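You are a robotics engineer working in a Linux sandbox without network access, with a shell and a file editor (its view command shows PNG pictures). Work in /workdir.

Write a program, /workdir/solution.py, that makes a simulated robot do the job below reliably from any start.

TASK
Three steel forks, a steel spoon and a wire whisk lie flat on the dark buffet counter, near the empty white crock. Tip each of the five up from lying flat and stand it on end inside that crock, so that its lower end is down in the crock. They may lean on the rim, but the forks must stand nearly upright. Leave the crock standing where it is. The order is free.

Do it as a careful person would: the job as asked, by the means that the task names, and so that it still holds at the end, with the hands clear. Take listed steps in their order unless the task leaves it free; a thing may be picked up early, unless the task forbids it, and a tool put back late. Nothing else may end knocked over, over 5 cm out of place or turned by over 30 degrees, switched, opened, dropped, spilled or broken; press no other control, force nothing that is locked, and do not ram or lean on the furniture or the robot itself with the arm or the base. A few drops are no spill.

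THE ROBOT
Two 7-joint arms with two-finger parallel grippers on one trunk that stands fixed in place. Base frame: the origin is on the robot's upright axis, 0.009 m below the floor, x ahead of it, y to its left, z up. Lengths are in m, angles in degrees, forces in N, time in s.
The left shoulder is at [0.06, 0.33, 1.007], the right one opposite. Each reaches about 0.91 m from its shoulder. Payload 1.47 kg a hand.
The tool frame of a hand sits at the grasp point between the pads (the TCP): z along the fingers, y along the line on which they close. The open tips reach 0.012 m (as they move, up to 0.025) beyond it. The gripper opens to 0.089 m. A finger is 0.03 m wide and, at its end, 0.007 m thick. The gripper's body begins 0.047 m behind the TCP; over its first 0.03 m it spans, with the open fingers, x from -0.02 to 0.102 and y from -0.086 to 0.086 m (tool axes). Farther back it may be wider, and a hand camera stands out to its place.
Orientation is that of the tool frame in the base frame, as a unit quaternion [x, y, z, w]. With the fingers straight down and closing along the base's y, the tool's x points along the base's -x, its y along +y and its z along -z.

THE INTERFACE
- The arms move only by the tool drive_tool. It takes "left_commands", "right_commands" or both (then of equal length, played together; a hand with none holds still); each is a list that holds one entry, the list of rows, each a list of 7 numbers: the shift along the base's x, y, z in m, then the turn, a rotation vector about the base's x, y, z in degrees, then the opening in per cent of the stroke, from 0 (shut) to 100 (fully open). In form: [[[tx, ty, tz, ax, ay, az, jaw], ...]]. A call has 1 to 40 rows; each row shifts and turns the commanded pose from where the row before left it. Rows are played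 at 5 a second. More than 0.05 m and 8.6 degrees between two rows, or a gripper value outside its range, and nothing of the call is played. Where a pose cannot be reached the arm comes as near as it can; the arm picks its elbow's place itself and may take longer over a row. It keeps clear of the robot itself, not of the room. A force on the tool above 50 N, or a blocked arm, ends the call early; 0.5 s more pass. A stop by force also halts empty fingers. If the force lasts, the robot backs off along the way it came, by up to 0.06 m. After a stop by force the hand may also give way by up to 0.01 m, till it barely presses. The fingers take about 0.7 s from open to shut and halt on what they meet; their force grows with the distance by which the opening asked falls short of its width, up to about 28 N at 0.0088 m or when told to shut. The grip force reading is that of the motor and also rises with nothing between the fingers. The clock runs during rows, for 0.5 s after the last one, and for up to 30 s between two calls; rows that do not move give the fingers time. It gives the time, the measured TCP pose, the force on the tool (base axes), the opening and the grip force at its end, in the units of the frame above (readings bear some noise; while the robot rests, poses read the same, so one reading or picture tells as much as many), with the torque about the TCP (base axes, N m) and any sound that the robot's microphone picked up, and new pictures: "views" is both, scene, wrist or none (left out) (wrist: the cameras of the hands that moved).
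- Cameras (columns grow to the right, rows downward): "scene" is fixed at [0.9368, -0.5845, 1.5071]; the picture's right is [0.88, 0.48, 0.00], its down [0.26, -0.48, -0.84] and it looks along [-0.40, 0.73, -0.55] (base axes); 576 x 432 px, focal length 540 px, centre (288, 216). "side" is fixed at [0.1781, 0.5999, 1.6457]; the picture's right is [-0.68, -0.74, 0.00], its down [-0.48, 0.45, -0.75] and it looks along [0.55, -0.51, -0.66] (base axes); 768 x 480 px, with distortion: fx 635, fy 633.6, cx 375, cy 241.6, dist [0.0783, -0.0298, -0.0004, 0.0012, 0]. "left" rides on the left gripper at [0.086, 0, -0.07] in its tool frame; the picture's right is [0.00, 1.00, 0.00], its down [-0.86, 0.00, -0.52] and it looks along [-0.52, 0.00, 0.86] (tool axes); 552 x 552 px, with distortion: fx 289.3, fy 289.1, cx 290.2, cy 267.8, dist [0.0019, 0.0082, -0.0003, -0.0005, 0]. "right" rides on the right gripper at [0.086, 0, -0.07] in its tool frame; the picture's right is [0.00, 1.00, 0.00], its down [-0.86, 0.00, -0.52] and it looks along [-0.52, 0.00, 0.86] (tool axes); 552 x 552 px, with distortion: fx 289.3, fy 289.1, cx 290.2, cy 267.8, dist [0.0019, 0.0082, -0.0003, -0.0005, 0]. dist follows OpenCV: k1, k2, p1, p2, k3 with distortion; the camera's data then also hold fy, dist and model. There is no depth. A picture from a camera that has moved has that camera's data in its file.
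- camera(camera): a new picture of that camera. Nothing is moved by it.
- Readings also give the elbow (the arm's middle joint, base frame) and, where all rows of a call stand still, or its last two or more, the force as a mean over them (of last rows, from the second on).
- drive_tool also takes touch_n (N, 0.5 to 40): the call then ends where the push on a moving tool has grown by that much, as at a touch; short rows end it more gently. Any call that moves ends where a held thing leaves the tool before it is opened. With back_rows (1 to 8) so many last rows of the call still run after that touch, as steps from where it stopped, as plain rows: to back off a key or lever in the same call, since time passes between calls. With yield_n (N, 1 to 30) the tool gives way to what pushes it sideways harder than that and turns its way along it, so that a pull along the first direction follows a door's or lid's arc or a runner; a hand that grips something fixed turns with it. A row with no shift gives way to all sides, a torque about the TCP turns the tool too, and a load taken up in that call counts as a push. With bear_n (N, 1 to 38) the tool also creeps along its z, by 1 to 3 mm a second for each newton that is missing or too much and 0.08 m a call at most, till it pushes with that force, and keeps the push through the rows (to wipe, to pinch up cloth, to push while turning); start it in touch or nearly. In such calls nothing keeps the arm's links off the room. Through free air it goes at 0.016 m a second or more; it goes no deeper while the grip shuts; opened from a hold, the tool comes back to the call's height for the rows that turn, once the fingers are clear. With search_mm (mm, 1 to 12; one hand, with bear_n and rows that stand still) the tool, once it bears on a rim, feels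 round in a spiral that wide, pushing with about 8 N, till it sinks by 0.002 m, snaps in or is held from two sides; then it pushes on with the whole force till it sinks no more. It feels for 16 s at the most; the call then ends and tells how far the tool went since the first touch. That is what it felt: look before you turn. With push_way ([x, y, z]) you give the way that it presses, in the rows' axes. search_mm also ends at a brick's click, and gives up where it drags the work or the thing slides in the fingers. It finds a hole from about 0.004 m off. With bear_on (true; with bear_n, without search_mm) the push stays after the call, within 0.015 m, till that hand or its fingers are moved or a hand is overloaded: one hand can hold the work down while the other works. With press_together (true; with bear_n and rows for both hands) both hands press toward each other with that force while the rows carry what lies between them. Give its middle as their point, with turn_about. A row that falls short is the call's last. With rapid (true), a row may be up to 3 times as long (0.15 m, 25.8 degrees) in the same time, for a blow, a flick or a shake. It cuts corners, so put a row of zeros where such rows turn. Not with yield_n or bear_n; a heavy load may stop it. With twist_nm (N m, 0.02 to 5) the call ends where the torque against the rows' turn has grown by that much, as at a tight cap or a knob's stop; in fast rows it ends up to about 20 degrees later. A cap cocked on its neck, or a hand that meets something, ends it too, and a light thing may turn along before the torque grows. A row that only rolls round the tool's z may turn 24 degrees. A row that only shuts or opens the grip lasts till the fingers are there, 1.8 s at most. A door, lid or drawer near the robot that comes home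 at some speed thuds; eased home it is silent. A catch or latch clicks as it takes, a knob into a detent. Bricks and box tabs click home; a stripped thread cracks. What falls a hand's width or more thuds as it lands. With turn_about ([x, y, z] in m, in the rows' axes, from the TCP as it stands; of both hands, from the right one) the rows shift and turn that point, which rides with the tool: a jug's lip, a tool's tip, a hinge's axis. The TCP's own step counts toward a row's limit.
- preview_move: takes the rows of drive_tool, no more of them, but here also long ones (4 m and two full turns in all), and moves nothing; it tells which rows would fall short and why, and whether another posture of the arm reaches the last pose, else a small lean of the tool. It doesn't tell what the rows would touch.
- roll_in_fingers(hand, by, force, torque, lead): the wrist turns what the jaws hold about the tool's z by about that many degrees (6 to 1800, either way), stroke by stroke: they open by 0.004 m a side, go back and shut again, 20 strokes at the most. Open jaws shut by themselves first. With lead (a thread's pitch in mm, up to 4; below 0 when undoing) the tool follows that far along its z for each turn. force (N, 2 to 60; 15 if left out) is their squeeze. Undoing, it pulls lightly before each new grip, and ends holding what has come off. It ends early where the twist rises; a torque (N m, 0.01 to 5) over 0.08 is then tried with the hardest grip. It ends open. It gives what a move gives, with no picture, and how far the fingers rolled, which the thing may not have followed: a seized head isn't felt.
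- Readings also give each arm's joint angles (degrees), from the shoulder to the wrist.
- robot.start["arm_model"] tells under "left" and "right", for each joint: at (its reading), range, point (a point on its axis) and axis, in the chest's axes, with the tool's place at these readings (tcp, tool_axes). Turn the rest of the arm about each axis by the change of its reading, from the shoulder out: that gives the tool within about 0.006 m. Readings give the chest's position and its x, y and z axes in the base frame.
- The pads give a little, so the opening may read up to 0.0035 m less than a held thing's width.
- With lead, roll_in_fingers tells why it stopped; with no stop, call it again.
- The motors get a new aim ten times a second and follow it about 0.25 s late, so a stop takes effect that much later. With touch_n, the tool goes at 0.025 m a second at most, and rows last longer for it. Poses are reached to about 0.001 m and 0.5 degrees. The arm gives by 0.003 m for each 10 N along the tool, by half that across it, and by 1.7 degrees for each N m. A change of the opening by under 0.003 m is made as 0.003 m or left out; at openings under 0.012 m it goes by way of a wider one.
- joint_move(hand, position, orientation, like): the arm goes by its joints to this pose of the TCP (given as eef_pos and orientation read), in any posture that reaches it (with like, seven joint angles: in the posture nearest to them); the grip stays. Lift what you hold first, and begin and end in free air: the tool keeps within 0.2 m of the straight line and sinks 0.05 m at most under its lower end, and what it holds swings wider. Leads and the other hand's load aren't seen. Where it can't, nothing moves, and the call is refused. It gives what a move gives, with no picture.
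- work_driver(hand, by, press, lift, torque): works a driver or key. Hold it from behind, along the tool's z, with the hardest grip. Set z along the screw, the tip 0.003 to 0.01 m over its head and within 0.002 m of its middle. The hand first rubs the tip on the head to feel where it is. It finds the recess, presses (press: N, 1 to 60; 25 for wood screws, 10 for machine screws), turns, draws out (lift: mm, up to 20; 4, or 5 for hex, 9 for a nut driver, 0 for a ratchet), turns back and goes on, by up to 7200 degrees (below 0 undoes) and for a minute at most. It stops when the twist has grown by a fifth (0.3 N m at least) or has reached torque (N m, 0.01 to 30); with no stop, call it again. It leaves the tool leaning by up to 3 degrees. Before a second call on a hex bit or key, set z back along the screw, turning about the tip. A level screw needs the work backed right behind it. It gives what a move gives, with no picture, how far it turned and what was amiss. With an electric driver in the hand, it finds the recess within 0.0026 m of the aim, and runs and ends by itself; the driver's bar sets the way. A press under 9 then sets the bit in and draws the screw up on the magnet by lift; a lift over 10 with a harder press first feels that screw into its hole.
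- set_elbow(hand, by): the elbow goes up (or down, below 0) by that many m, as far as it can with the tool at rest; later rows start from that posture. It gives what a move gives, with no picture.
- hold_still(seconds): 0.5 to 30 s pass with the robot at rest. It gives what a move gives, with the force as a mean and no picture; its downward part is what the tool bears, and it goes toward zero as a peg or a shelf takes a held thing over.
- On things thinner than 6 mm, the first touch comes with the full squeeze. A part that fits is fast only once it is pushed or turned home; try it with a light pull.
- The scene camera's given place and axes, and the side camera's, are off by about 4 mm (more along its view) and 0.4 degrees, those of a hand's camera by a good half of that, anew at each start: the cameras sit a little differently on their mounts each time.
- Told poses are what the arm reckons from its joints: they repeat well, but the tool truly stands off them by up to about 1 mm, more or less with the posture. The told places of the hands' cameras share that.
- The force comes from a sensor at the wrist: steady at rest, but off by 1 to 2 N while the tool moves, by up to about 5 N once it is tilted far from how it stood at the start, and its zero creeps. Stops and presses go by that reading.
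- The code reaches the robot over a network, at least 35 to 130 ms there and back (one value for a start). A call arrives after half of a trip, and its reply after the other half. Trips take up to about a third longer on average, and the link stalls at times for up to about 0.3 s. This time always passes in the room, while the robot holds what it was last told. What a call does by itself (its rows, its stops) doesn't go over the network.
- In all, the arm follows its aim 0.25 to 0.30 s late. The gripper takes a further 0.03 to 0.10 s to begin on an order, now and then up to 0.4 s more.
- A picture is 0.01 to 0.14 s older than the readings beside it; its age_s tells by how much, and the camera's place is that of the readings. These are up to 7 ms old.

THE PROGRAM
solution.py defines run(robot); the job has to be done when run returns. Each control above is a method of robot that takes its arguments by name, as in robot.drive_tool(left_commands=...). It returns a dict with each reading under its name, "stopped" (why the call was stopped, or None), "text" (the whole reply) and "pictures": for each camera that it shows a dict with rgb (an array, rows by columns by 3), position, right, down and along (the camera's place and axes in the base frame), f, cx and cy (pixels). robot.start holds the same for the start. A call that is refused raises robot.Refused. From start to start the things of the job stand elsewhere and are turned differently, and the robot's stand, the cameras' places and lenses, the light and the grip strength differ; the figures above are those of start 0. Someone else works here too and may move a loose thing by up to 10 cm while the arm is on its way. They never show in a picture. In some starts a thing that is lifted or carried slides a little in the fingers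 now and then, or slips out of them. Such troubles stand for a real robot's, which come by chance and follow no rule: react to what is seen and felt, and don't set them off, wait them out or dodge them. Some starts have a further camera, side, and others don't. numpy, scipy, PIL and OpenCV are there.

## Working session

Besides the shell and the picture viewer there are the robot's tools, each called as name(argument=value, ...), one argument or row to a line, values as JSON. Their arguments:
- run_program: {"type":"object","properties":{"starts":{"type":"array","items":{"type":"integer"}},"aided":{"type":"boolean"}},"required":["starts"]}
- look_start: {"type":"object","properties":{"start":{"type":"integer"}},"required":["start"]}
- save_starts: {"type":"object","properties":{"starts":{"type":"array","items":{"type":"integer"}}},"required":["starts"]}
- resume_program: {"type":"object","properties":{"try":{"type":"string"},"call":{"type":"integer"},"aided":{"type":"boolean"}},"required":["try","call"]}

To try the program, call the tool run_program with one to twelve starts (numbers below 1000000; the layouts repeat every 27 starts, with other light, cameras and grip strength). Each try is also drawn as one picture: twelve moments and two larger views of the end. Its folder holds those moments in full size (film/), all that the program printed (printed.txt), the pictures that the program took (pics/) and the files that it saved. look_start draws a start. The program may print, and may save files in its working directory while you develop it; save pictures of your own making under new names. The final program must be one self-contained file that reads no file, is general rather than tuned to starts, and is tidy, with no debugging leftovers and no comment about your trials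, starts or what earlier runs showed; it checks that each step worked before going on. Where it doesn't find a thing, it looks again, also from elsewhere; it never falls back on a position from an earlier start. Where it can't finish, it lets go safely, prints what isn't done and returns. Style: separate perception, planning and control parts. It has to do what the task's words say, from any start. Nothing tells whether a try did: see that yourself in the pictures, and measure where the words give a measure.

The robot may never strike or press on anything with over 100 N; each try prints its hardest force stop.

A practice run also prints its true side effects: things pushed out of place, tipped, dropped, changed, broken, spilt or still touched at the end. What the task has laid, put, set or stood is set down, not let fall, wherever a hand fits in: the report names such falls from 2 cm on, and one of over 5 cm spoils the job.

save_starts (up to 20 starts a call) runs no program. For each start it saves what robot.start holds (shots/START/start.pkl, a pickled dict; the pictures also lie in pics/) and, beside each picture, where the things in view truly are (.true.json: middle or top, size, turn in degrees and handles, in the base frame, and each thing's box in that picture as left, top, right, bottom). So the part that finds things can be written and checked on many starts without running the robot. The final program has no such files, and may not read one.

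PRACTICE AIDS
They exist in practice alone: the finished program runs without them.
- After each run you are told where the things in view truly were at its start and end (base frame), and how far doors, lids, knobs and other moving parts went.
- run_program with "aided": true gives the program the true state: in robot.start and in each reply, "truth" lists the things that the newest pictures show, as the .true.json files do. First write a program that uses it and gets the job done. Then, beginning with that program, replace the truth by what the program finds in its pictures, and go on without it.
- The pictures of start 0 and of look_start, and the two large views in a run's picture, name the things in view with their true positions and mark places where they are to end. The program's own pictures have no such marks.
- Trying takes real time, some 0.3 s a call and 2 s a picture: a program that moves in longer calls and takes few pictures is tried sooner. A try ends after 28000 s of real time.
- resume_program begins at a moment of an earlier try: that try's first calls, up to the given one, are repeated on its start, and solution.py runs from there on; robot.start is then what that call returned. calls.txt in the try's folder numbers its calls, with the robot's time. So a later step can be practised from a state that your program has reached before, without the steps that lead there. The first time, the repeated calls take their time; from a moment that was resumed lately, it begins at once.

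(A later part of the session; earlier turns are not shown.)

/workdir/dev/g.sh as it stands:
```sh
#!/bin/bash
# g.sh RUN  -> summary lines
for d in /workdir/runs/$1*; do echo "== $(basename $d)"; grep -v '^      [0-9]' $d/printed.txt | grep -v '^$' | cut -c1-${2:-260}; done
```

run_program(
  starts=[0,1,4,16],
  aided=true,
)

```text
start 0: the program ran to its end; ended at 358 s after 187 calls; force stops 0; side effects: none; picture: runs/012_start0/film.png
truly, at the start (base frame, m): fork middle [0.743, -0.01, 0.866], turned -2.0 degrees; fork middle [0.702, 0.076, 0.866], turned -3.0 degrees; fork middle [0.706, 0.146, 0.866], turned -3.0 degrees; spoon middle [0.725, -0.112, 0.866], turned 20.0 degrees; cutlery crock middle [0.882, 0.067, 0.927], turned -3.0 degrees; whisk middle [0.762, 0.301, 0.886], turned -149.0 degrees
truly, at the end (base frame, m): fork middle [0.861, 0.102, 0.949], turned -32.0 degrees; fork middle [0.852, 0.156, 0.864], turned -141.0 degrees; fork middle [0.846, 0.049, 0.948], turned -175.0 degrees; spoon middle [0.896, 0.035, 0.946], turned 112.0 degrees; cutlery crock middle [0.882, 0.067, 0.927], turned -3.0 degrees; whisk middle [0.914, 0.09, 1.004], turned 13.0 degrees; bread loaf middle [0.743, -0.288, 0.923], turned -90.0 degrees; serving tongs middle [0.639, -0.365, 0.902], turned -89.0 degrees; bread board middle [0.688, -0.374, 0.873], turned -89.0 degrees; cereal-side toaster cancel button middle [0.869, -0.263, 0.897], slid to -0.0 (shut 0.0, open 0.002); cereal-side toaster browning dial middle [0.862, -0.323, 0.897], turned to 100.0 degrees (shut 0.0, open 250.0); bread loaf middle [0.733, -0.464, 0.923], turned -90.0 degrees; granola dispenser knob middle [1.024, 0.029, 1.059], turned to -0.0 degrees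 (shut 0.0, open 360.0)
truly, parts that move: milk jug lid turns from 0 (shut) to 85 (open) degrees: -0 at the start, -0 to -0 on the way, -0 at the end; oat rings dispenser knob turns from 0 (shut) to 360 (open) degrees: -0 at the start, -0 to -0 on the way, -0 at the end; granola dispenser knob turns from 0 (shut) to 360 (open) degrees: -0 at the start, -0 to -0 on the way, -0 at the end; cereal cabinet drawer slides from 0 (shut) to 400 (open) mm: 0 at the start, 0 to 0 on the way, 0 at the end; cereal-side toaster cancel button slides from 0 (shut) to 2 (open) mm: -0 at the start, -0 to -0 on the way, -0 at the end; cereal-side toaster browning dial turns from 0 (shut) to 250 (open) degrees: 100 at the start, 100 to 100 on the way, 100 at the end; cereal-side toaster lever slides from 0 (shut) to 76 (open) mm: -0 at the start, -0 to -0 on the way, -0 at the end; granola dispenser lid turns from 0 (shut) to 88 (open) degrees: -0 at the start, -0 to -0 on the way, -0 at the end

start 1: the program ran to its end; ended at 306 s after 159 calls; force stops 0; side effects: none; picture: runs/012_start1/film.png
truly, at the start (base frame, m): fork middle [0.669, 0.014, 0.855], turned 178.0 degrees; fork middle [0.649, 0.102, 0.855], turned -3.0 degrees; fork middle [0.643, 0.17, 0.855], turned -26.0 degrees; spoon middle [0.67, -0.075, 0.855], turned 4.0 degrees; cutlery crock middle [0.829, 0.093, 0.916], turned -3.0 degrees; whisk middle [0.711, 0.313, 0.875], turned -168.0 degrees
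truly, at the end (base frame, m): fork middle [0.815, 0.132, 0.939], turned 121.0 degrees; fork middle [0.792, 0.07, 0.939], turned 23.0 degrees; fork middle [0.789, 0.109, 0.939], turned -29.0 degrees; spoon middle [0.842, 0.058, 0.936], turned 110.0 degrees; cutlery crock middle [0.829, 0.093, 0.916], turned -3.0 degrees; whisk middle [0.856, 0.118, 0.985], turned 22.0 degrees; bread loaf middle [0.69, -0.263, 0.913], turned -90.0 degrees; serving tongs middle [0.586, -0.34, 0.892], turned -89.0 degrees; bread board middle [0.636, -0.348, 0.863], turned -89.0 degrees; cereal-side toaster cancel button middle [0.817, -0.237, 0.887], slid to -0.0 (shut 0.0, open 0.002); cereal-side toaster browning dial middle [0.81, -0.297, 0.887], turned to 100.0 degrees (shut 0.0, open 250.0); bread loaf middle [0.681, -0.438, 0.913], turned -90.0 degrees; granola dispenser knob middle [0.971, 0.055, 1.048], turned to -0.0 degrees (shut 0.0, open 360.0); cereal-side toaster lever middle [0.935, -0.273, 0.971], slid to -0.0 (shut 0.0, open 0.076)
truly, parts that move: milk jug lid turns from 0 (shut) to 85 (open) degrees: -0 at the start, -0 to -0 on the way, -0 at the end; oat rings dispenser knob turns from 0 (shut) to 360 (open) degrees: -0 at the start, -0 to -0 on the way, -0 at the end; granola dispenser knob turns from 0 (shut) to 360 (open) degrees: -0 at the start, -0 to -0 on the way, -0 at the end; cereal-side toaster cancel button slides from 0 (shut) to 2 (open) mm: -0 at the start, -0 to -0 on the way, -0 at the end; cereal cabinet drawer slides from 0 (shut) to 400 (open) mm: 0 at the start, 0 to 0 on the way, 0 at the end; cereal-side toaster browning dial turns from 0 (shut) to 250 (open) degrees: 100 at the start, 100 to 100 on the way, 100 at the end; cereal-side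 toaster lever slides from 0 (shut) to 76 (open) mm: -0 at the start, -0 to -0 on the way, -0 at the end; corn flakes dispenser knob turns from 0 (shut) to 360 (open) degrees: -0 at the start, -0 to -0 on the way, -0 at the end

start 4: the program ran to its end; ended at 356 s after 194 calls; force stops 0; side effects: none; picture: runs/012_start4/film.png
truly, at the start (base frame, m): fork middle [0.553, -0.325, 0.866], turned 38.0 degrees; fork middle [0.651, -0.214, 0.866], turned -39.0 degrees; fork middle [0.695, -0.16, 0.866], turned -39.0 degrees; spoon middle [0.647, -0.417, 0.867], turned 146.0 degrees; cutlery crock middle [0.791, -0.328, 0.927], turned -39.0 degrees; whisk middle [0.807, -0.125, 0.886], turned -48.0 degrees
truly, at the end (base frame, m): fork middle [0.553, -0.325, 0.866], turned 38.0 degrees; crock top [0.799, -0.322, 0.866], turned -43.0 degrees; fork middle [0.651, -0.214, 0.866], turned -39.0 degrees; fork middle [0.695, -0.16, 0.866], turned -39.0 degrees; spoon middle [0.794, -0.408, 0.875], turned 159.0 degrees; cutlery crock middle [0.799, -0.322, 0.927], turned -43.0 degrees; whisk middle [0.807, -0.125, 0.886], turned -48.0 degrees; bread loaf middle [0.47, -0.533, 0.924], turned -126.0 degrees; serving tongs middle [0.341, -0.534, 0.903], turned -125.0 degrees; bread board middle [0.376, -0.57, 0.874], turned -125.0 degrees; cereal-side toaster browning dial middle [0.547, -0.632, 0.898], turned to 100.0 degrees (shut 0.0, open 250.0); granola dispenser knob middle [0.884, -0.442, 1.06], turned to -0.0 degrees (shut 0.0, open 360.0); apple middle [1.011, 0.286, 1.081], turned -65.0 degrees; bread loaf middle [0.359, -0.67, 0.924], turned -126.0 degrees
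truly, parts that move: chafing dish heat dial turns from 0 (shut) to 120 (open) degrees: 0 at the start, 0 to 0 on the way, 0 at the end; chafing dish lid turns from 0 (shut) to 68 (open) degrees: -0 at the start, -0 to -0 on the way, -0 at the end; granola dispenser knob turns from 0 (shut) to 360 (open) degrees: -0 at the start, -0 to -0 on the way, -0 at the end; cereal cabinet drawer slides from 0 (shut) to 400 (open) mm: 0 at the start, 0 to 0 on the way, 0 at the end; cereal-side toaster browning dial turns from 0 (shut) to 250 (open) degrees: 100 at the start, 100 to 100 on the way, 100 at the end; cereal-side toaster lever slides from 0 (shut) to 76 (open) mm: -0 at the start, -0 to -0 on the way, -0 at the end; cereal-side toaster cancel button slides from 0 (shut) to 2 (open) mm: -0 at the start, -0 to -0 on the way, -0 at the end; milk jug lid turns from 0 (shut) to 85 (open) degrees: -0 at the start, -0 to -0 on the way, -0 at the end

start 16: the program ran to its end; ended at 356 s after 187 calls; force stops 0; side effects: none; picture: runs/012_start16/film.png
truly, at the start (base frame, m): fork middle [0.631, 0.235, 0.861], turned -168.0 degrees; fork middle [0.606, 0.287, 0.86], turned 6.0 degrees; fork middle [0.598, 0.357, 0.86], turned 6.0 degrees; spoon middle [0.656, 0.12, 0.861], turned -168.0 degrees; cutlery crock middle [0.785, 0.308, 0.922], turned 6.0 degrees; whisk middle [0.655, 0.507, 0.881], turned 39.0 degrees; serving tongs middle [0.617, -0.158, 0.897], turned -80.0 degrees; bread loaf middle [0.706, -0.066, 0.918], turned -81.0 degrees; bread board middle [0.666, -0.159, 0.868], turned -80.0 degrees
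truly, at the end (base frame, m): fork middle [0.765, 0.273, 0.944], turned -146.0 degrees; fork middle [0.767, 0.29, 0.941], turned 140.0 degrees; fork middle [0.761, 0.341, 0.943], turned -44.0 degrees; spoon middle [0.803, 0.277, 0.942], turned -47.0 degrees; cutlery crock middle [0.785, 0.308, 0.922], turned 7.0 degrees; whisk middle [0.804, 0.328, 0.989], turned 35.0 degrees; bread loaf middle [0.706, -0.066, 0.918], turned -81.0 degrees; serving tongs middle [0.617, -0.158, 0.897], turned -80.0 degrees; bread board middle [0.666, -0.159, 0.868], turned -80.0 degrees; cereal-side toaster cancel button middle [0.827, -0.02, 0.892], slid to -0.0 (shut 0.0, open 0.002); butter portion middle [0.966, -0.325, 1.201], turned -84.0 degrees; bread loaf middle [0.726, -0.24, 0.918], turned -81.0 degrees; cereal-side toaster browning dial middle [0.83, -0.08, 0.892], turned to 100.0 degrees (shut 0.0, open 250.0); peanut butter portion middle [0.975, -0.385, 1.202], turned -82.0 degrees; granola dispenser knob middle [0.931, 0.294, 1.054], turned to -0.0 degrees (shut 0.0, open 360.0); butter portion middle [1.028, -0.32, 1.201], turned -86.0 degrees
truly, parts that move: granola dispenser knob turns from 0 (shut) to 360 (open) degrees: -0 at the start, -0 to -0 on the way, -0 at the end; cereal-side toaster cancel button slides from 0 (shut) to 2 (open) mm: -0 at the start, -0 to -0 on the way, -0 at the end; cereal cabinet drawer slides from 0 (shut) to 400 (open) mm: 38.6 at the start, 38.6 to 38.6 on the way, 38.6 at the end; cereal-side toaster browning dial turns from 0 (shut) to 250 (open) degrees: 100 at the start, 100 to 100 on the way, 100 at the end; cereal-side toaster lever slides from 0 (shut) to 76 (open) mm: -0 at the start, -0 to -0 on the way, -0 at the end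; granola dispenser lid turns from 0 (shut) to 88 (open) degrees: -0 at the start, -0 to -0 on the way, -0 at the end; oat rings dispenser knob turns from 0 (shut) to 360 (open) degrees: -0 at the start, -0 to -0 on the way, -0 at the end; oat rings dispenser lid turns from 0 (shut) to 88 (open) degrees: -0 at the start, -0 to -0 on the way, -0 at the end
```

```bash
cd /workdir && dev/g.sh 012 230 | grep -v '# insertion none' | grep -v 'crock seen' | uniq | sed 's/# confirm None T .*; \([^;]*; [^;]*\)$/# confirm .. \1/' | head -150
```

```text
== 012_start0
# survey crock [0.8819 0.0679 0.8576] edge 0.25 -3 w [0.765, 0.306, 0.858] -149 s0.82 | f [0.705, 0.148, 0.858] -3 s0.87 | f [0.743, -0.008, 0.858] -2 s0.81 | s [0.724, -0.11, 0.858] 20 s0.73 | f [0.701, 0.079, 0.858] -3 s0.73
# insertion spoon ((-55, 0.018), np.float64(-20.0), 4, np.float64(7.5), 8) [9, 41, 12, 58, 28, 26, 136]
# aim s [0.724, -0.11, 0.858] 20 s0.73
# pick spoon st -0.066 w 0.0163 z0 0.8594
# insertion spoon ((-55, 0.018), np.float64(-20.0), 4, np.float64(7.5), 8) [9, 41, 13, 57, 27, 26, 137]
# inspect score 0.54 shift [-3.  2.  0.] turn [ 1.  0. -1.] centre [0.766 0.025 1.095] crock [0.8819 0.0679 0.8594]
# insertion spoon ((-55, 0.018), np.float64(-20.0), 4, np.float64(7.5), 8) [9, 42, 13, 57, 27, 26, 138]
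# confirm None T sp [0.896, 0.035, 0.946] y115 t79 [0.863, 1.029]
# insertion whisk ((40, -0.003), -20, 4, np.float64(14.5), 0) [5, 48, 27, 50, 71, 13, 88]
# aim w [0.758, 0.302, 0.859] -148 s0.82
# pick whisk st 0.040 w 0.0445 z0 0.8594
# insertion whisk ((40, -0.003), -20, 4, np.float64(14.5), 0) [4, 48, 29, 50, 69, 12, 89]
# inspect score 0.77 shift [-1.  0. -7.] turn [ -0. -12.  -2.] centre [0.773 0.024 1.151] crock [0.8819 0.0679 0.8594]
# insertion whisk ((40, -0.003), -10, 2, np.float64(16.5), 0) [11, 44, 14, 56, 26, 9, 146]
# confirm None T sp [0.896, 0.035, 0.946] y114 t79 [0.863, 1.029]; wh [0.914, 0.09, 1.004] y13 t72 [0.857, 1.152]
# insertion fork ((120, 0.026), np.float64(-20.0), 4, np.float64(3.0), 8) [7, 39, 8, 54, 22, 40, 142]
# aim f [0.705, 0.148, 0.859] -3 s0.87
# pick fork st -0.068 w 0.0163 z0 0.8594
# insertion fork ((120, 0.026), np.float64(-20.0), 4, np.float64(3.0), 8) [7, 39, 8, 54, 22, 40, 142]
Trying again: stopped in row 3 (left hand): the held thing left the tool; the commanded pose is now the measured one
# survey crock [0.88   0.0678 0.8594] edge 0.247 -3 f [0.742, -0.008, 0.859] -2 s0.81 | f [0.872, 0.154, 0.859] -171 s0.75 | f [0.701, 0.078, 0.859] -3 s0.67
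# insertion fork ((120, 0.026), np.float64(-20.0), 4, np.float64(3.0), 8) [7, 38, 8, 55, 22, 39, 142]
# aim f [0.743, -0.008, 0.859] -2 s0.81
# pick fork st -0.068 w 0.016 z0 0.8594
# insertion fork ((120, 0.026), np.float64(-20.0), 4, np.float64(3.0), 8) [7, 38, 8, 55, 22, 39, 142]
# inspect score 0.63 shift [-1.  2. -1.] turn [-0.  1. -1.] centre [0.765 0.025 1.096] crock [0.88   0.0678 0.8594]
# insertion fork ((120, 0.026), np.float64(-10.0), 4, np.float64(3.5), 8) [19, 36, -7, 59, 24, 35, 154]
# confirm .. sp [0.896, 0.035, 0.946] y113 t79 [0.863, 1.029]; wh [0.914, 0.09, 1.004] y13 t72 [0.857, 1.152]
# insertion fork ((-120, 0.026), np.float64(20.0), 0, np.float64(5.0), 8) [27, 39, -7, 53, -22, 41, -142]
# aim f [0.869, 0.154, 0.859] -171 s0.75
# pick fork st 0.068 w 0.0232 z0 0.8594
# insertion fork ((-120, 0.026), np.float64(20.0), 0, np.float64(5.0), 8) [27, 39, -7, 53, -22, 41, -142]
Trying again: stopped in row 5 (left hand): the held thing left the tool; the commanded pose is now the measured one
# survey crock [0.8803 0.068  0.8594] edge 0.248 -3 f [0.848, 0.154, 0.859] -177 s0.79 | f [0.701, 0.079, 0.859] -3 s0.68
# insertion fork ((-120, 0.026), np.float64(20.0), 0, np.float64(5.0), 8) [27, 39, -7, 53, -22, 41, -142]
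# aim f [0.849, 0.154, 0.859] -176 s0.79
# pick fork st 0.068 w 0.0228 z0 0.8594
# insertion fork ((-120, 0.026), np.float64(20.0), 0, np.float64(5.0), 8) [27, 39, -7, 53, -22, 41, -142]
# inspect score 0.55 shift [ 1. -2. -2.] turn [ 0. -5. -1.] centre [0.765 0.027 1.095] crock [0.8803 0.068  0.8594]
# insertion fork ((-120, 0.026), np.float64(10.0), 0, np.float64(4.5), 8) [17, 40, 9, 50, -21, 45, -155]
# confirm .. sp [0.896, 0.035, 0.946] y113 t79 [0.863, 1.029]; wh [0.914, 0.09, 1.004] y13 t72 [0.857, 1.152]
# insertion fork ((180, 0.026), np.float64(0.0), 0, np.float64(7.0), 8) [40, 34, -33, 68, 32, 30, 163]
# aim f [0.702, 0.078, 0.859] -3 s0.68
# pick fork st -0.068 w 0.0163 z0 0.8594
# insertion fork ((180, 0.026), np.float64(0.0), 0, np.float64(7.0), 8) [40, 34, -33, 68, 32, 30, 163]
Trying again: stopped in row 25 (left hand): the held thing left the tool; the commanded pose is now the measured one
# survey crock [0.8805 0.068  0.8594] edge 0.25 -3 
# survey crock [0.8805 0.0679 0.8594] edge 0.25 -3 
== 012_start1
# survey crock [0.8286 0.094  0.8491] edge 0.25 -3 w [0.71, 0.313, 0.849] -167 s0.87 | f [0.642, 0.17, 0.849] -26 s0.90 | s [0.671, -0.075, 0.849] 4 s0.79 | f [0.67, 0.014, 0.849] 178 s0.78 | f [0.648, 0.102, 0.849] -3 s0.76
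# insertion spoon ((-55, 0.018), np.float64(-30.0), 0, np.float64(12.0), 0) [8, 46, 9, 40, 23, 57, 138]
# aim s [0.672, -0.075, 0.849] 4 s0.79
# pick spoon st -0.066 w 0.0158 z0 0.8493
# insertion spoon ((-55, 0.018), np.float64(-30.0), 0, np.float64(12.0), 0) [8, 46, 9, 39, 23, 57, 138]
# inspect score 0.50 shift [-2. -1. -1.] turn [-1. -0.  1.] centre [0.701 0.061 1.084] crock [0.8286 0.094  0.8493]
# insertion spoon ((-55, 0.018), np.float64(-30.0), 0, np.float64(12.0), 0) [7, 44, 9, 42, 24, 56, 136]
# confirm None T sp [0.842, 0.058, 0.936] y111 t79 [0.853, 1.018]
# insertion whisk ((40, -0.003), -30, 0, np.float64(18.5), 0) [-2, 33, 20, 71, 93, 31, 72]
# aim w [0.704, 0.313, 0.849] -167 s0.87
# pick whisk st 0.040 w 0.0455 z0 0.8493
# insertion whisk ((40, -0.003), -30, 0, np.float64(18.5), 0) [-4, 34, 24, 71, 91, 29, 72]
# inspect score 0.68 shift [-8.  0. -3.] turn [  1. -11.   0.] centre [0.706 0.058 1.135] crock [0.8286 0.094  0.8493]
# insertion whisk ((40, -0.003), 0, 0, np.float64(18.5), 0) [25, 30, -5, 80, 33, -5, 151]
# confirm None T sp [0.842, 0.058, 0.936] y110 t79 [0.853, 1.018]; wh [0.852, 0.11, 0.982] y17 t63 [0.841, 1.123]
# insertion fork ((120, 0.026), np.float64(-40.0), 0, np.float64(7.0), 8) [-1, 32, 11, 63, 38, 53, 112]
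Trying again: the fork is no longer where it was
# survey crock [0.8283 0.094  0.8493] edge 0.25 -3 f [0.67, 0.014, 0.849] 178 s0.80 | f [0.725, 0.218, 0.849] -23 s0.77 | f [0.648, 0.102, 0.849] -2 s0.70
# insertion fork ((120, 0.026), np.float64(-40.0), 0, np.float64(5.5), 8) [-1, 32, 11, 62, 37, 53, 113]
# aim f [0.671, 0.014, 0.849] 178 s0.80
# pick fork st 0.068 w 0.0228 z0 0.8493
# insertion fork ((120, 0.026), np.float64(-40.0), 0, np.float64(5.5), 8) [-1, 32, 11, 62, 37, 53, 113]
# inspect score 0.47 shift [-3.  4.  2.] turn [-1. -2.  2.] centre [0.697 0.069 1.081] crock [0.8283 0.094  0.8493]
# insertion fork ((120, 0.026), np.float64(-40.0), 0, np.float64(5.5), 8) [0, 33, 10, 59, 33, 56, 113]
# confirm .. sp [0.842, 0.058, 0.936] y110 t79 [0.853, 1.018]; wh [0.852, 0.11, 0.982] y17 t63 [0.841, 1.123]
# insertion fork ((120, 0.026), np.float64(-10.0), 4, np.float64(3.5), 0) [19, 30, -10, 64, 22, 43, 155]
# aim f [0.726, 0.216, 0.849] -23 s0.77
# pick fork st -0.068 w 0.0158 z0 0.8493
# insertion fork ((120, 0.026), np.float64(-10.0), 4, np.float64(3.5), 0) [19, 30, -10, 64, 22, 43, 155]
# inspect score 0.51 shift [-1. -2. -1.] turn [-2.  1.  2.] centre [0.721 0.044 1.086] crock [0.8283 0.094  0.8493]
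# insertion fork ((180, 0.026), np.float64(-10.0), 0, np.float64(7.0), 0) [22, 27, -10, 70, 20, 41, 155]
# confirm .. sp [0.842, 0.058, 0.936] y110 t79 [0.853, 1.018]; wh [0.852, 0.109, 0.982] y18 t64 [0.841, 1.123]
# insertion fork ((-120, 0.026), np.float64(40.0), 0, np.float64(7.0), 8) [34, 32, -10, 63, -39, 53, -112]
# aim f [0.649, 0.102, 0.849] -2 s0.70
# pick fork st -0.068 w 0.0158 z0 0.8493
# insertion fork ((-120, 0.026), np.float64(40.0), 0, np.float64(7.0), 8) [34, 32, -10, 63, -39, 53, -112]
# inspect score 0.55 shift [ 0. -1.  1.] turn [2. 2. 0.] centre [0.783 0.039 1.084] crock [0.8283 0.094  0.8493]
# insertion fork ((-120, 0.026), np.float64(40.0), 0, np.float64(7.0), 8) [34, 33, -9, 60, -36, 54, -115]
# confirm .. sp [0.842, 0.058, 0.936] y110 t79 [0.853, 1.018]; wh [0.856, 0.11
# survey crock [0.8285 0.0938 0.8493] edge 0.25 -3 
== 012_start16
# survey crock [0.7866 0.3063 0.8575] edge 0.25 6 w [0.66, 0.509, 0.858] 41 s0.77 | f [0.607, 0.287, 0.858] 6 s0.79 | f [0.599, 0.356, 0.858] 7 s0.78 | f [0.633, 0.235, 0.858] -169 s0.71 | s [0.658, 0.12, 0.858] -168 s0.71
# insertion spoon ((-55, 0.018), np.float64(-40.0), 0, np.float64(10.5), 0) [-11, 30, 8, 59, 30, 63, 125]
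# aim s [0.655, 0.119, 0.858] -168 s0.71
# pick spoon st 0.066 w 0.0361 z0 0.8532
# insertion spoon ((-55, 0.018), np.float64(-40.0), 0, np.float64(10.5), 0) [-11, 30, 8, 60, 30, 62, 125]
# inspect score 0.53 shift [1. 1. 1.] turn [-1.  0.  0.] centre [0.661 0.252 1.087] crock [0.7866 0.3063 0.8532]
# insertion spoon ((-55, 0.018), np.float64(-50.0), 0, np.float64(11.5), 0) [-13, 40, 10, 44, 31, 74, 118]
# confirm None T sp [0.803, 0.277, 0.942] y-48 t80 [0.86, 1.025]
# insertion whisk ((40, -0.003), 0, 0, np.float64(18.5), 0) [4, 18, -2, 107, 0, -32, 1]
# aim w [0.653, 0.502, 0.853] 40 s0.77
Trying again: stopped in row 4 (left hand): the held thing left the tool; the commanded pose is now the measured one
# survey crock [0.7885 0.3065 0.8532] edge 0.253 6 w [0.665, 0.51, 0.853] 39 s0.83 | f [0.599, 0.357, 0.853] 6 s0.85 | f [0.632, 0.235, 0.853] -168 s0.77 | f [0.606, 0.287, 0.853] 6 s0.64
# insertion whisk ((40, -0.003), 0, 0, np.float64(18.5), 0) [4, 19, -2, 107, 0, -32, 1]
# aim w [0.662, 0.508, 0.853] 38 s0.83
# pick whisk st 0.040 w 0.0423 z0 0.8532
# insertion whisk ((40, -0.003), 0, 0, np.float64(18.5), 0) [1, 19, 2, 107, 1, -32, -2]
# inspect score 0.59 shift [-5.  1.  0.] turn [ 1. -7. -1.] centre [0.712 0.23  1.143] crock [0.7885 0.3065 0.8532]
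# insertion whisk ((40, -0.003), 10, 0, np.float64(18.5), 0) [19, 21, -6, 92, 66, -23, -56]
# confirm None T sp [0.803, 0.277, 0.942] y-47 t80 [0.86, 1.025]; wh [0.804, 0.327, 0.989] y35 t55 [0.854, 1.123]
# insertion fork ((120, 0.026), np.float64(-40.0), 0, np.float64(7.0), 0) [-16, 24, 7, 69, 37, 61, 117]
# aim f [0.595, 0.355, 0.853] 6 s0.85
# pick fork st -0.068 w 0.0163 z0 0.8532
# insertion fork ((120, 0.026), np.float64(-40.0), 0, np.float64(7.0), 0) [-16, 24, 8, 69, 36, 61, 117]
# inspect score 0.45 shift [4. 1. 0.] turn [2. 1. 0.] centre [0.662 0.25  1.084] crock [0.7885 0.3065 0.8532]
# insertion fork ((120, 0.026), np.float64(-40.0), 0, np.float64(7.0), 0) [-16, 25, 8, 67, 35, 62, 119]
# confirm .. sp [0.803, 0.277, 0.942] y-47 t80 [0.86, 1.025]; wh [0.804, 0.327, 0.989] y35 t55 [0.854, 1.123]
# insertion fork ((-120, 0.026), np.float64(40.0), 0, np.float64(5.5), 0) [19, 25, -7, 68, -36, 62, -118]
# aim f [0.632, 0.234, 0.853] -168 s0.77
# pick fork st 0.068 w 0.0228 z0 0.8532
# insertion fork ((-120, 0.026), np.float64(40.0), 0, np.float64(5.5), 0) [19, 25, -7, 68, -36, 62, -118]
# inspect score 0.55 shift [-0.  1. -1.] turn [-0. -0.  0.] centre [0.765 0.245 1.088] crock [0.7885 0.3065 0.8532]
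# insertion fork ((-120, 0.026), np.float64(40.0), 0, np.float64(5.5), 0) [19, 25, -7, 67, -35, 62, -119]
# confirm .. sp [0.803, 0.277, 0.942] y-47 t80 [0.86, 1.025]; wh [0.803, 0.329, 0.989] y33 t55 [0.854, 1.124]
# insertion fork ((180, 0.026), np.float64(-10.0), 0, np.float64(7.0), 0) [8, 10, -9, 93, 18, 34, 157]
# aim f [0.604, 0.286, 0.853] 6 s0.64
Trying again: the fingers missed the fork
# survey crock [0.7889 0.3072 0.8532] edge 0.253 6 f [0.607, 0.288, 0.853] 8 s0.64
# insertion fork ((180, 0.026), np.float64(-10.0), 0, np.float64(7.0), 0) [8, 10, -9, 93, 18, 34, 157]
# aim f [0.603, 0.286, 0.853] 9 s0.64
# pick fork st -0.068 w 0.0163 z0 0.8532
# insertion fork ((180, 0.026), np.float64(-10.0), 0, np.float64(7.0), 0) [7, 10, -8, 93, 18, 34, 157]
# inspect score 0.57 shift [ 1. -0.  1.] turn [ 1. -0.  1.] centre [0.649 0.26  1.087] crock [0.7889 0.3072 0.8532]
# insertion fork ((180, 0.026), np.float64(-10.0), 0, np.float64(7.0), 0) [6, 10, -7, 93, 18, 34, 156]
Trying again: stopped in row 22 (left hand): the held thing left the tool; the commanded pose is now the measured one
# survey crock [0.7885 0.3067 0.8532] edge 0.253 6 
# survey crock [0.789  0.3071 0.8532] edge 0.252 6 
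== 012_start4
# survey crock [ 0.7892 -0.326   0.8605] edge 0.248 -39 w [0.798, -0.12, 0.861] -47 s0.71 | f [0.693, -0.158, 0.861] -39 s0.84 | f [0.551, -0.323, 0.861] 38 s0.81 | f [0.649, -0.213, 0.861] -39 s0.78 | s [0.647, -0.416, 0.861] 146
# insertion spoon ((-55, 0.018), np.float64(-40.0), 0, np.float64(10.5), 0) [13, 31, -7, 57, -30, 64, -126]
# aim s [0.644, -0.413, 0.861] 146 s0.78
Trying again: the fingers missed the spoon
# survey crock [ 0.7916 -0.3271  0.858 ] edge 0.25 -39 w [0.806, -0.125, 0.858] -47 s0.75 | f [0.693, -0.158, 0.858] -39 s0.86 | s [0.658, -0.429, 0.858] 142 s0.83 | f [0.551, -0.323, 0.858] 38 s0.71 | f [0.649, -0.213, 0.858] -39
# insertion spoon ((-55, 0.018), np.float64(-40.0), 0, np.float64(10.5), 0) [13, 32, -7, 56, -30, 63, -126]
# aim s [0.656, -0.427, 0.858] 142 s0.83
# pick spoon st 0.066 w 0.036 z0 0.8580
# insertion spoon ((-55, 0.018), np.float64(-40.0), 0, np.float64(10.5), 0) [13, 32, -7, 56, -30, 63, -126]
Trying again: stopped in row 16 (right hand): the held thing left the tool; the commanded pose is now the measured one
# survey crock [ 0.7913 -0.3274  0.858 ] edge 0.25 -39 w [0.805, -0.125, 0.858] -47 s0.74 | f [0.693, -0.159, 0.858] -39 s0.86 | s [0.696, -0.372, 0.858] 159 s0.74 | f [0.551, -0.323, 0.858] 38 s0.71 | f [0.649, -0.213, 0.858] -39
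# insertion spoon ((-55, 0.018), np.float64(-40.0), 0, np.float64(10.5), 0) [13, 32, -7, 57, -30, 63, -126]
```

```bash
cd /workdir && for s in 0 16 4; do echo == $s; grep -v '^$' runs/012_start$s/printed.txt | grep -v '^# insertion' | grep -B7 -A3 'Trying again' | cut -c1-200 | sed 's/np.float64//g; s/the commanded pose.*//'; done | head -150
```

```text
== 0
# pick fork st -0.068 w 0.0163 z0 0.8594
      0      > fo [0.704, 0.145, 0.901] y-5 t1
      73 drive l {} t 148.3 [0.754, 0.1404, 1.0494] F [-0.8, 0.0, -0.1] w 0.0163 q [13, 22, 1, 93, 36, 27, 130]  
      0      > fo [0.774, 0.13, 0.977] y49 t90
      0      > fo [0.774, 0.13, 0.977] y50 t90
      75 drive l {} t 149.5 [0.7526, 0.1151, 1.0812] F [-0.4, 0.2, 0.0] w 0.0 q [16, 22, -1, 89, 32, 30, 138]  stopped in row 3 (left hand): the held thing left the tool; 
      0      > sp [0.896, 0.035, 0.946] y113 t79; fo [0.866, 0.152, 0.872] y-171 t4
Trying again: stopped in row 3 (left hand): the held thing left the tool; 
      76 drive l {} t 151.3 [0.7526, 0.1153, 1.0814] F [-0.7, -0.1, 0.2] w 0.0887 q [16, 22, -1, 88, 32, 30, 137]  
      78 drive l {} t 157.0 [0.6226, 0.2766, 1.0794] F [-0.1, 0.2, 0.0] w 0.0887 q [4, -8, -1, 122, 18, 29, -27]  
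      79 drive l {'views': 'wrist'} t 157.9 [0.6228, 0.2764, 1.0793] F [-0.1, 0.0, -0.3] w 0.0887 q [4, -8, -1, 122, 18, 29, -27]  
--
      118 drive l {} t 231.6 [0.7958, 0.1417, 0.8884] F [-0.4, 0.3, 0.0] w 0.0232 q [18, 42, -3, 85, -55, 19, 73]  
      0      > fo [0.865, 0.152, 0.873] y-172 t4
      119 drive l {} t 233.3 [0.7954, 0.1417, 0.923] F [-0.4, 0.1, -0.2] w 0.0232 q [16, 39, -1, 85, -52, 22, 68]  
      0      > fo [0.865, 0.152, 0.908] y-172 t4
# pick fork st 0.068 w 0.0232 z0 0.8594
      121 drive l {} t 235.3 [0.7593, 0.1618, 0.9426] F [-0.3, 0.2, 0.1] w 0.0 q [13, 30, 2, 96, -55, 21, 51]  stopped in row 5 (left hand): the held thing left the tool; 
      0      > fo [0.848, 0.153, 0.866] y-176 t0
Trying again: stopped in row 5 (left hand): the held thing left the tool; 
      122 drive l {} t 237.1 [0.7593, 0.1615, 0.9428] F [-0.6, -0.1, 0.1] w 0.0887 q [13, 30, 2, 96, -55, 21, 51]  
      124 drive l {} t 240.0 [0.6234, 0.2768, 1.0797] F [-0.1, 0.1, -0.1] w 0.0887 q [-10, -8, 13, 122, 21, 30, -29]  
      125 drive l {'views': 'wrist'} t 240.8 [0.6236, 0.2766, 1.0797] F [-0.4, -0.1, -0.4] w 0.0887 q [-10, -8, 13, 122, 21, 30, -29]  
--
      164 drive l {} t 318.5 [0.6274, 0.082, 0.8902] F [-0.4, -0.4, -0.2] w 0.0163 q [17, 19, 6, 117, -88, 15, 101]  
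      0      > fo [0.701, 0.076, 0.869] y-5 t0
      165 drive l {} t 320.0 [0.6273, 0.081, 0.9218] F [-0.4, 0.0, -0.5] w 0.0163 q [16, 15, 7, 118, -80, 15, 93]  
      0      > fo [0.701, 0.074, 0.901] y-5 t1
# pick fork st -0.068 w 0.0163 z0 0.8594
      167 drive l {} t 325.8 [0.7277, 0.0692, 1.0494] F [-0.4, -0.6, 0.1] w 0.0 q [41, 22, -21, 98, 10, 17, 176]  stopped in row 25 (left hand): the held thing left the tool; 
      0      > sp [0.896, 0.035, 0.946] y112 t79; fo [0.861, 0.102, 0.949] y-32 t100; fo [0.85, 0.158, 0.868] y-137 t135
Trying again: stopped in row 25 (left hand): the held thing left the tool; 
      168 drive l {} t 327.6 [0.7276, 0.069, 1.049] F [-0.8, -0.4, 0.3] w 0.0887 q [41, 22, -21, 98, 10, 17, 176]  
      0      > fo [0.852, 0.156, 0.864] y-141 t174
      170 drive l {} t 333.8 [0.6239, 0.2775, 1.0796] F [-0.3, -0.1, 0.4] w 0.0887 q [23, -8, -19, 122, 13, 29, -23]  
== 16
      44 drive l {'touch_n': 3} t 81.6 [0.684, 0.5284, 0.8829] F [0.1, 0.2, 0.4] w 0.0607 q [-42, 48, 40, 70, -30, 72, 37]  
      45 drive l {} t 83.3 [0.6839, 0.5283, 0.883] F [0.0, 0.4, 0.2] w 0.0412 q [-42, 48, 40, 70, -30, 72, 37]  
      0      > wh [0.656, 0.506, 0.881] y39 t2
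      46 drive l {} t 84.5 [0.6844, 0.5279, 0.8865] F [0.1, 0.5, -0.6] w 0.0412 q [-42, 48, 40, 70, -30, 72, 37]  
      0      > wh [0.657, 0.506, 0.883] y39 t2
      47 drive l {} t 86.7 [0.6846, 0.5275, 0.9207] F [0.2, 0.3, 0.9] w 0.0 q [-42, 46, 40, 67, -28, 76, 36]  stopped in row 4 (left hand): the held thing left the tool; 
      0      > wh [0.661, 0.51, 0.88] y38 t0
Trying again: stopped in row 4 (left hand): the held thing left the tool; 
      48 drive l {} t 88.5 [0.6846, 0.5276, 0.9204] F [0.1, -0.1, 0.2] w 0.0883 q [-42, 46, 40, 67, -28, 76, 36]  
      0      > wh [0.661, 0.51, 0.881] y38 t0
      50 drive l {} t 92.1 [0.4971, 0.4706, 1.0738] F [-0.7, -0.1, 0.7] w 0.0883 q [-64, -34, 34, 137, 52, 48, -59]  
--
      134 drive l {'touch_n': 1.5} t 263.3 [0.5294, 0.2781, 0.8821] F [-1.3, 0.1, 1.7] w 0.032 q [-35, 9, 61, 152, 58, -33, -36]  stopped in row 9 (left hand): the force on the tool changed by as much
      135 drive l {'bear_n': 2} t 265.6 [0.5292, 0.2777, 0.8858] F [-0.6, -0.1, 1.0] w 0.0 q [-35, 8, 61, 152, 58, -33, -35]  stopped in row 6 (left hand): the held thing left the tool; the commanded 
      0      > fo [0.606, 0.288, 0.86] y9 t0
      136 drive l {} t 266.8 [0.5292, 0.2778, 0.8901] F [-0.7, 0.1, 0.6] w 0.0 q [-36, 6, 61, 152, 59, -31, -35]  
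      0      > fo [0.606, 0.288, 0.861] y9 t0
      137 drive l {} t 268.5 [0.5291, 0.2777, 0.8902] F [-0.8, 0.1, 0.7] w 0.0329 q [-36, 6, 61, 152, 59, -31, -35]  
      138 drive l {} t 270.0 [0.5302, 0.278, 0.9401] F [0.0, -0.4, 1.0] w 0.0329 q [-48, -17, 71, 148, 76, -7, -44]  
Trying again: the fingers missed the fork
      139 drive l {} t 271.9 [0.5297, 0.2782, 0.9399] F [-0.7, -0.1, 1.1] w 0.0883 q [-48, -18, 71, 148, 76, -7, -44]  
      141 drive l {} t 274.8 [0.4961, 0.4717, 1.0741] F [-0.5, 0.2, 1.0] w 0.0883 q [-54, -31, 27, 138, 46, 44, -56]  
      142 drive l {'views': 'wrist'} t 275.6 [0.4961, 0.4712, 1.0739] F [-0.5, 0.0, 1.1] w 0.0883 q [-54, -31, 27, 138, 46, 44, -56]  
--
      164 drive r {'views': 'wrist'} t 315.2 [0.6168, -0.1895, 1.2783] F [-0.4, 0.0, -0.3] w 0.0888 q [-8, 8, 0, 80, 64, 86, -86]  
# crock seen [0.7835 0.3085 0.8532] 0.45138407 (array([0.78847147, 0.30916362, 0.85322213]), np.float32(0.72892755))
# inspect score 0.57 shift [ 1. -0.  1.] turn [ 1. -0.  1.] centre [0.649 0.26  1.087] crock [0.7889 0.3072 0.8532]
      166 drive l {} t 318.1 [0.7393, 0.3124, 1.1641] F [-0.8, -0.1, 1.1] w 0.0163 q [-48, 15, 54, 94, -7, 32, 171]  
      0      > fo [0.761, 0.307, 1.087] y-57 t91
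      167 drive l {'touch_n': 2.5} t 322.8 [0.7288, 0.3157, 1.0631] F [-0.8, 0.1, 1.4] w 0.0 q [-44, 14, 47, 112, 3, 10, 162]  stopped in row 22 (left hand): the held thing left the tool; the commande
      0      > fo [0.765, 0.273, 0.944] y-146 t98; fo [0.767, 0.29, 0.941] y140 t66; wh [0.804, 0.328, 0.989] y35 t55
Trying again: stopped in row 22 (left hand): the held thing left the tool; 
      168 drive l {} t 324.6 [0.7287, 0.3155, 1.0633] F [-0.6, -0.3, 1.3] w 0.0888 q [-44, 14, 47, 112, 3, 10, 162]  
      170 drive l {} t 330.8 [0.4968, 0.4719, 1.0735] F [-0.4, -0.1, 0.8] w 0.0888 q [-26, -27, 3, 140, 29, 36, -43]  
      171 drive l {'views': 'wrist'} t 331.6 [0.497, 0.4716, 1.0733] F [-0.3, 0.4, 0.7] w 0.0888 q [-26, -27, 3, 139, 29, 36, -43]  
== 4
      22 drive r {'touch_n': 1.5} t 40.2 [0.5842, -0.3721, 0.8856] F [0.0, -0.5, 0.1] w 0.0522 q [-48, 8, 48, 135, -94, 28, 115]  stopped in row 13 (right hand): the force on the tool changed by as mu
      23 drive r {'bear_n': 2} t 42.5 [0.5843, -0.3725, 0.8868] F [1.8, -0.9, 2.3] w 0.0357 q [-48, 8, 48, 135, -93, 28, 114]  
      0      > sp [0.647, -0.417, 0.867] y145 t0
      24 drive r {} t 43.8 [0.5836, -0.3722, 0.8885] F [-0.1, -0.6, 0.0] w 0.0 q [-48, 7, 48, 135, -92, 27, 113]  stopped in row 3 (right hand): the held thing left the tool; 
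      0      > sp [0.659, -0.43, 0.867] y142 t0
      25 drive r {} t 45.4 [0.5837, -0.3722, 0.8885] F [0.0, -0.5, -0.2] w 0.0525 q [-48, 7, 48, 135, -92, 27, 113]  
      26 drive r {} t 46.9 [0.5836, -0.3722, 0.9479] F [0.0, -0.6, -0.5] w 0.0525 q [-49, -5, 46, 136, -69, 21, 94]  
Trying again: the fingers missed the spoon
      27 drive r {} t 48.5 [0.5837, -0.3724, 0.9481] F [-0.1, -0.8, -0.5] w 0.0889 q [-49, -5, 46, 136, -69, 21, 94]  
      29 drive r {} t 52.6 [0.7037, -0.0068, 1.0775] F [-0.7, 0.0, 0.0] w 0.0889 q [-6, 37, 57, 76, -62, 60, 59]  
      30 drive r {'views': 'wrist'} t 53.5 [0.7038, -0.0069, 1.0778] F [-0.5, 0.0, 0.0] w 0.0889 q [-6, 37, 57, 76, -62, 60, 59]  
--
      45 drive r {} t 80.7 [0.5987, -0.3824, 0.8896] F [0.0, -0.6, -0.7] w 0.036 q [-106, -30, 101, 139, -32, -1, 76]  
      0      > sp [0.659, -0.429, 0.869] y142 t0
      46 drive r {} t 82.1 [0.5991, -0.383, 0.9207] F [0.0, -0.5, -0.5] w 0.036 q [-99, -25, 94, 138, -33, 5, 73]  
      0      > sp [0.659, -0.43, 0.9] y142 t0
# pick spoon st 0.066 w 0.036 z0 0.8580
      48 drive r {} t 86.0 [0.6184, -0.4124, 0.988] F [-0.2, -0.4, 0.0] w 0.0 q [-80, -5, 69, 132, -58, 10, -22]  stopped in row 16 (right hand): the held thing left the tool; 
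      0      > sp [0.705, -0.372, 0.867] y162 t170
Trying again: stopped in row 16 (right hand): the held thing left the tool; 
      49 drive r {} t 87.8 [0.6185, -0.4121, 0.9882] F [-0.3, -0.6, -0.5] w 0.0889 q [-80, -5, 69, 132, -59, 10, -22]  
      0      > sp [0.703, -0.376, 0.868] y160 t174
      51 drive r {} t 92.3 [0.7037, -0.0061, 1.0778] F [-0.3, 0.1, -0.1] w 0.0889 q [-113, -34, 130, 80, 11, 42, 24]  
--
      64 drive r {'touch_n': 3} t 113.5 [0.6305, -0.3493, 0.8943] F [-0.1, -0.2, -0.1] w 0.0528 q [-119, -25, 114, 137, -27, -11, 53]  
      65 drive r {'touch_n': 1.5} t 116.2 [0.6304, -0.3488, 0.8857] F [-0.1, -0.1, 0.3] w 0.0528 q [-120, -27, 115, 137, -26, -13, 54]  stopped in row 10 (right hand): the force on the tool changed by
      66 drive r {'bear_n': 2} t 118.4 [0.6311, -0.3489, 0.8869] F [-1.1, 0.2, 5.0] w 0.0 q [-120, -27, 114, 137, -26, -14, 54]  
      0      > sp [0.715, -0.386, 0.868] y155 t174
      67 drive r {} t 119.6 [0.6308, -0.3489, 0.8887] F [-0.3, -0.3, -0.3] w 0.0 q [-120, -26, 114, 137, -26, -13, 54]  
      68 drive r {} t 121.2 [0.631, -0.3488, 0.8889] F [-0.2, -0.6, -0.3] w 0.0522 q [-120, -26, 114, 137, -26, -13, 54]  
      69 drive r {} t 122.9 [0.6299, -0.3494, 0.946] F [-0.4, -0.4, -0.4] w 0.0522 q [-106, -16, 101, 136, -28, -2, 50]  
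Trying again: the fingers missed the spoon
      70 drive r {} t 124.5 [0.6301, -0.3494, 0.9457] F [-0.2, -0.2, -0.2] w 0.0889 q [-106, -16, 101, 136, -28, -2, 50]  
      72 drive r {} t 128.5 [0.7043, -0.0053, 1.0787] F [-0.3, -0.1, -0.2] w 0.0889 q [-123, -29, 145, 79, -3, 42, 32]  
      73 drive r {'views': 'wrist'} t 129.3 [0.7041, -0.0055, 1.079] F [-0.6, 0.0, -0.2] w 0.0889 q [-123, -29, 145, 80, -3, 42, 32]  
--
      85 drive r {'touch_n': 3} t 151.7 [0.6466, -0.3518, 0.894] F [-0.3, -0.4, -0.1] w 0.0522 q [-62, 30, 68, 124, -101, 39, 102]  
      86 drive r {'touch_n': 1.5} t 154.6 [0.6469, -0.3515, 0.8859] F [-0.3, -0.5, 0.5] w 0.0522 q [-61, 31, 66, 124, -103, 39, 103]  stopped in row 11 (right hand): the force on the tool changed by a
      87 drive r {'bear_n': 2} t 156.8 [0.6466, -0.3521, 0.8871] F [-0.7, 0.1, 3.2] w 0.0 q [-61, 30, 67, 124, -103, 39, 103]  
      0      > sp [0.729, -0.394, 0.868] y152 t174
      88 drive r {} t 158.0 [0.6468, -0.3518, 0.8899] F [0.1, -0.4, -0.4] w 0.0 q [-62, 30, 67, 124, -102, 39, 103]  
      89 drive r {} t 159.7 [0.6468, -0.3522, 0.8899] F [0.0, -0.5, -0.4] w 0.0522 q [-62, 30, 67, 124, -102, 39, 103]  
      90 drive r {} t 161.1 [0.6457, -0.3515, 0.9451] F [0.0, -0.4, -0.2] w 0.0522 q [-69, 22, 74, 124, -89, 34, 93]  
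Trying again: the fingers missed the spoon
      91 drive r {} t 162.7 [0.6461, -0.3516, 0.9454] F [-0.1, -0.5, -0.4] w 0.0889 q [-69, 22, 74, 124, -89, 34, 93]  
      93 drive r {} t 166.4 [0.703, -0.0041, 1.0773] F [-0.7, -0.1, -0.2] w 0.0889 q [-10, 43, 69, 74, -72, 67, 61]  
      94 drive r {'views': 'wrist'} t 167.3 [0.7027, -0.004, 1.0777] F [-0.4, -0.1, -0.2] w 0.0889 q [-10, 43, 69, 75, -72, 67, 61]  
--
      106 drive r {'touch_n': 3} t 190.2 [0.6634, -0.3557, 0.8944] F [-0.3, -0.4, -0.3] w 0.0522 q [-65, 44, 77, 121, -105, 55, 99]  
      107 drive r {'touch_n': 1.5} t 192.9 [0.6631, -0.3557, 0.8862] F [0.4, -1.0, 0.3] w 0.0522 q [-64, 45, 76, 121, -106, 55, 100]  stopped in row 10 (right hand): the force on the tool changed by a
      108 drive r {'bear_n': 2} t 194.9 [0.6633, -0.3558, 0.8871] F [1.2, -0.1, 2.8] w 0.0 q [-64, 45, 76, 121, -107, 54, 100]  
      0      > sp [0.747, -0.395, 0.868] y156 t174
      109 drive r {} t 196.2 [0.6628, -0.3554, 0.8894] F [-0.1, -0.3, -0.3] w 0.0 q [-64, 44, 76, 121, -107, 54, 100]  
      110 drive r {} t 197.8 [0.6629, -0.3555, 0.8894] F [-0.2, -0.3, -0.2] w 0.0525 q [-64, 44, 76, 121, -107, 54, 100]  
      111 drive r {} t 199.2 [0.6629, -0.3567, 0.9462] F [-0.3, -0.3, -0.1] w 0.0525 q [-70, 40, 84, 120, -98, 54, 93]  
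Trying again: the fingers missed the spoon
      112 drive r {} t 200.8 [0.663, -0.3565, 0.9461] F [-0.5, -0.2, -0.2] w 0.0889 q [-70, 40, 84, 120, -98, 54, 93]  
      114 drive r {} t 204.8 [0.7029, -0.0032, 1.0777] F [-0.6, 0.0, -0.3] w 0.0889 q [-12, 49, 77, 74, -80, 72, 62]  
      115 drive r {'views': 'wrist'} t 205.6 [0.7027, -0.0034, 1.0781] F [-0.3, 0.0, -0.1] w 0.0889 q [-12, 49, 77, 74, -80, 72, 63]  
--
      127 drive r {'touch_n': 3} t 229.5 [0.6781, -0.3609, 0.8941] F [-0.2, -0.5, 0.2] w 0.0522 q [-68, 57, 83, 119, -112, 60, 90]  
      128 drive r {'touch_n': 1.5} t 232.1 [0.6784, -0.3612, 0.8863] F [0.2, -0.5, 0.1] w 0.0522 q [-67, 58, 82, 119, -114, 60, 91]  stopped in row 10 (right hand): the force on the tool changed by as
      129 drive r {'bear_n': 2} t 234.5 [0.6782, -0.3611, 0.8873] F [-0.3, -0.6, 3.0] w 0.0 q [-68, 57, 82, 120, -114, 60, 92]  
      0      > sp [0.759, -0.407, 0.869] y150 t173
      130 drive r {} t 235.7 [0.6778, -0.3613, 0.89] F [-0.2, -0.3, -0.1] w 0.0 q [-68, 57, 82, 120, -113, 60, 91]  
      131 drive r {} t 237.3 [0.6778, -0.3613, 0.8901] F [-0.2, -0.3, -0.3] w 0.0522 q [-68, 57, 82, 120, -113, 60, 91]  
      132 drive r {} t 238.7 [0.6777, -0.3623, 0.9453] F [0.0, -0.5, -0.4] w 0.0522 q [-71, 54, 89, 118, -106, 61, 86]  
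Trying again: the fingers missed the spoon
      133 drive r {} t 240.4 [0.6779, -0.3621, 0.9453] F [-0.3, -0.2, -0.3] w 0.0889 q [-71, 54, 88, 118, -106, 61, 86]  
      135 drive r {} t 244.5 [0.7034, -0.0039, 1.0788] F [-0.3, 0.0, -0.3] w 0.0889 q [-14, 54, 84, 74, -86, 76, 62]  
      136 drive r {'views': 'wrist'} t 245.3 [0.7032, -0.004, 1.0787] F [-0.4, -0.1, -0.1] w 0.0889 q [-14, 54, 84, 74, -86, 76, 62]  
--
      148 drive r {'touch_n': 3} t 269.2 [0.6946, -0.3664, 0.8943] F [-0.1, -0.5, -0.5] w 0.0522 q [-63, 61, 83, 115, -113, 68, 93]  
      149 drive r {'touch_n': 1.5} t 272.0 [0.6948, -0.3664, 0.8863] F [-0.2, -0.5, 0.2] w 0.0522 q [-63, 61, 82, 115, -114, 68, 94]  stopped in row 11 (right hand): the force on the tool changed by a
      150 drive r {'bear_n': 2} t 274.1 [0.6944, -0.3668, 0.8873] F [-0.3, -0.4, 1.0] w 0.0 q [-63, 61, 82, 115, -114, 68, 94]  stopped in row 4 (right hand): the held thing left the tool; the command
      0      > sp [0.777, -0.408, 0.872] y155 t171
      151 drive r {} t 275.3 [0.6944, -0.3667, 0.8919] F [-0.1, -0.6, -0.5] w 0.0 q [-63, 60, 82, 115, -113, 68, 94]  
```

```bash
cd /workdir && cat > dev/t1.py <<'E'
import numpy as np
from scipy.spatial.transform import Rotation as Rot
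def show(r,tag):
    p=np.array(r['left_eef_pos']); R=Rot.from_quat(r['left_orientation']).as_matrix()
    T=[t for t in r.get('truth',[]) if t['name']=='fork']
    t=min(T,key=lambda t:np.linalg.norm(t['centre']-p)) if T else None
    print(tag,r['time'],r['left_grip_width'],r['left_finger_force'],t and (np.round(1e3*(t['centre']-p)@R,1),t['yaw'],t['tilt']),(r['stopped'] or '')[:60])
def run(robot):
    show(robot.start,'start')
    for i in range(3): show(robot.drive_tool(left_commands=[[[0,0,0,0,0,0,0]]*10],views='wrist'),'hold')
    for i in range(24):
        s=1 if i//4%2==0 else -1
        r=robot.drive_tool(left_commands=[[[0,-0.005*s,0.006*s,0,0,0,0]]*3]); show(r,'move')
        if r['stopped']: break
E
cp dev/t1.py solution.py; sed -n 70,77p runs/012_start0/calls.txt | cut -c1-200; grep -h 'left the tool' runs/0{0,10,11}*/printed.txt | cut -c1-150 | head -20;  grep -l 'left the tool' runs/*/printed.txt
```

```text
70 140.8 s drive_tool
71 142.2 s drive_tool
72 142.9 s preview_move
73 148.3 s drive_tool
74 148.4 s preview_move
75 149.5 s drive_tool
76 151.3 s drive_tool
77 151.4 s preview_move
 err [-0.0004  0.0011 -0.0104] 0.4 t 56.6 [0.5409, 0.2344, 0.8905] F [0.5, -0.3, 0.0] M [-0.01, 0.1, 0.01] w 0.0 22.9 q [-3.9, -0.9, 11.8, 140.2, -109
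 err [ 0.0002  0.0002 -0.011 ] 0.1 t 92.2 [0.5348, 0.304, 0.8903] F [0.4, -0.2, 0.0] M [0.0, 0.09, 0.01] w 0.0 22.4 q [22.0, -2.0, -24.5, 139.5, -129.
 err [-0.0005 -0.0002 -0.0218] 0.1 t 52.7 [0.6349, 0.11, 0.895] F [0.1, 0.0, -0.2] M [-0.01, 0.02, 0.0] w 0.0 16.3 q [26.1, 32.1, -6.8, 85.0, 4.1, 63.
 err [-0.0012  0.001  -0.0283] 0.3 t 70.8 [0.6368, 0.0941, 0.895] F [0.5, -0.1, -0.4] M [0.0, 0.07, -0.01] w 0.0 16.6 q [32.3, 22.2, -9.3, 106.9, -7.0
      93 joint l {} t 183.6 [0.5524, 0.3586, 0.96] F [-0.8, 0.4, 1.2] w 0.0 q [-3, -12, 2, 149, 15, 5, -46] [5, -1, -7, -4, -1, 6, -20] stopped (left 
Trying again: stopped (left hand): the held thing left the tool; the commanded pose is now the measured one
      44 joint r {} t 82.7 [0.7328, -0.372, 1.0886] F [-0.2, 0.4, 0.1] w 0.0 q [-15, 19, 9, 84, 15, 50, 18] [-2, -2, 2, 6, 2, -7, -15] stopped (right 
Trying again: stopped (right hand): the held thing left the tool; the commanded pose is now the measured one
      20 drive l {} t 44.0 [0.6646, 0.0269, 0.8726] F [0.5, -0.4, -0.2] w 0.0 q [37, 30, -10, 104, -70, 20, 96]  stopped in row 3 (left hand): the hel
runs/004_start9/printed.txt
runs/006_start11/printed.txt
runs/011_start16/printed.txt
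runs/011_start4/printed.txt
runs/011_start9/printed.txt
runs/012_start0/printed.txt
runs/012_start16/printed.txt
runs/012_start4/printed.txt
```

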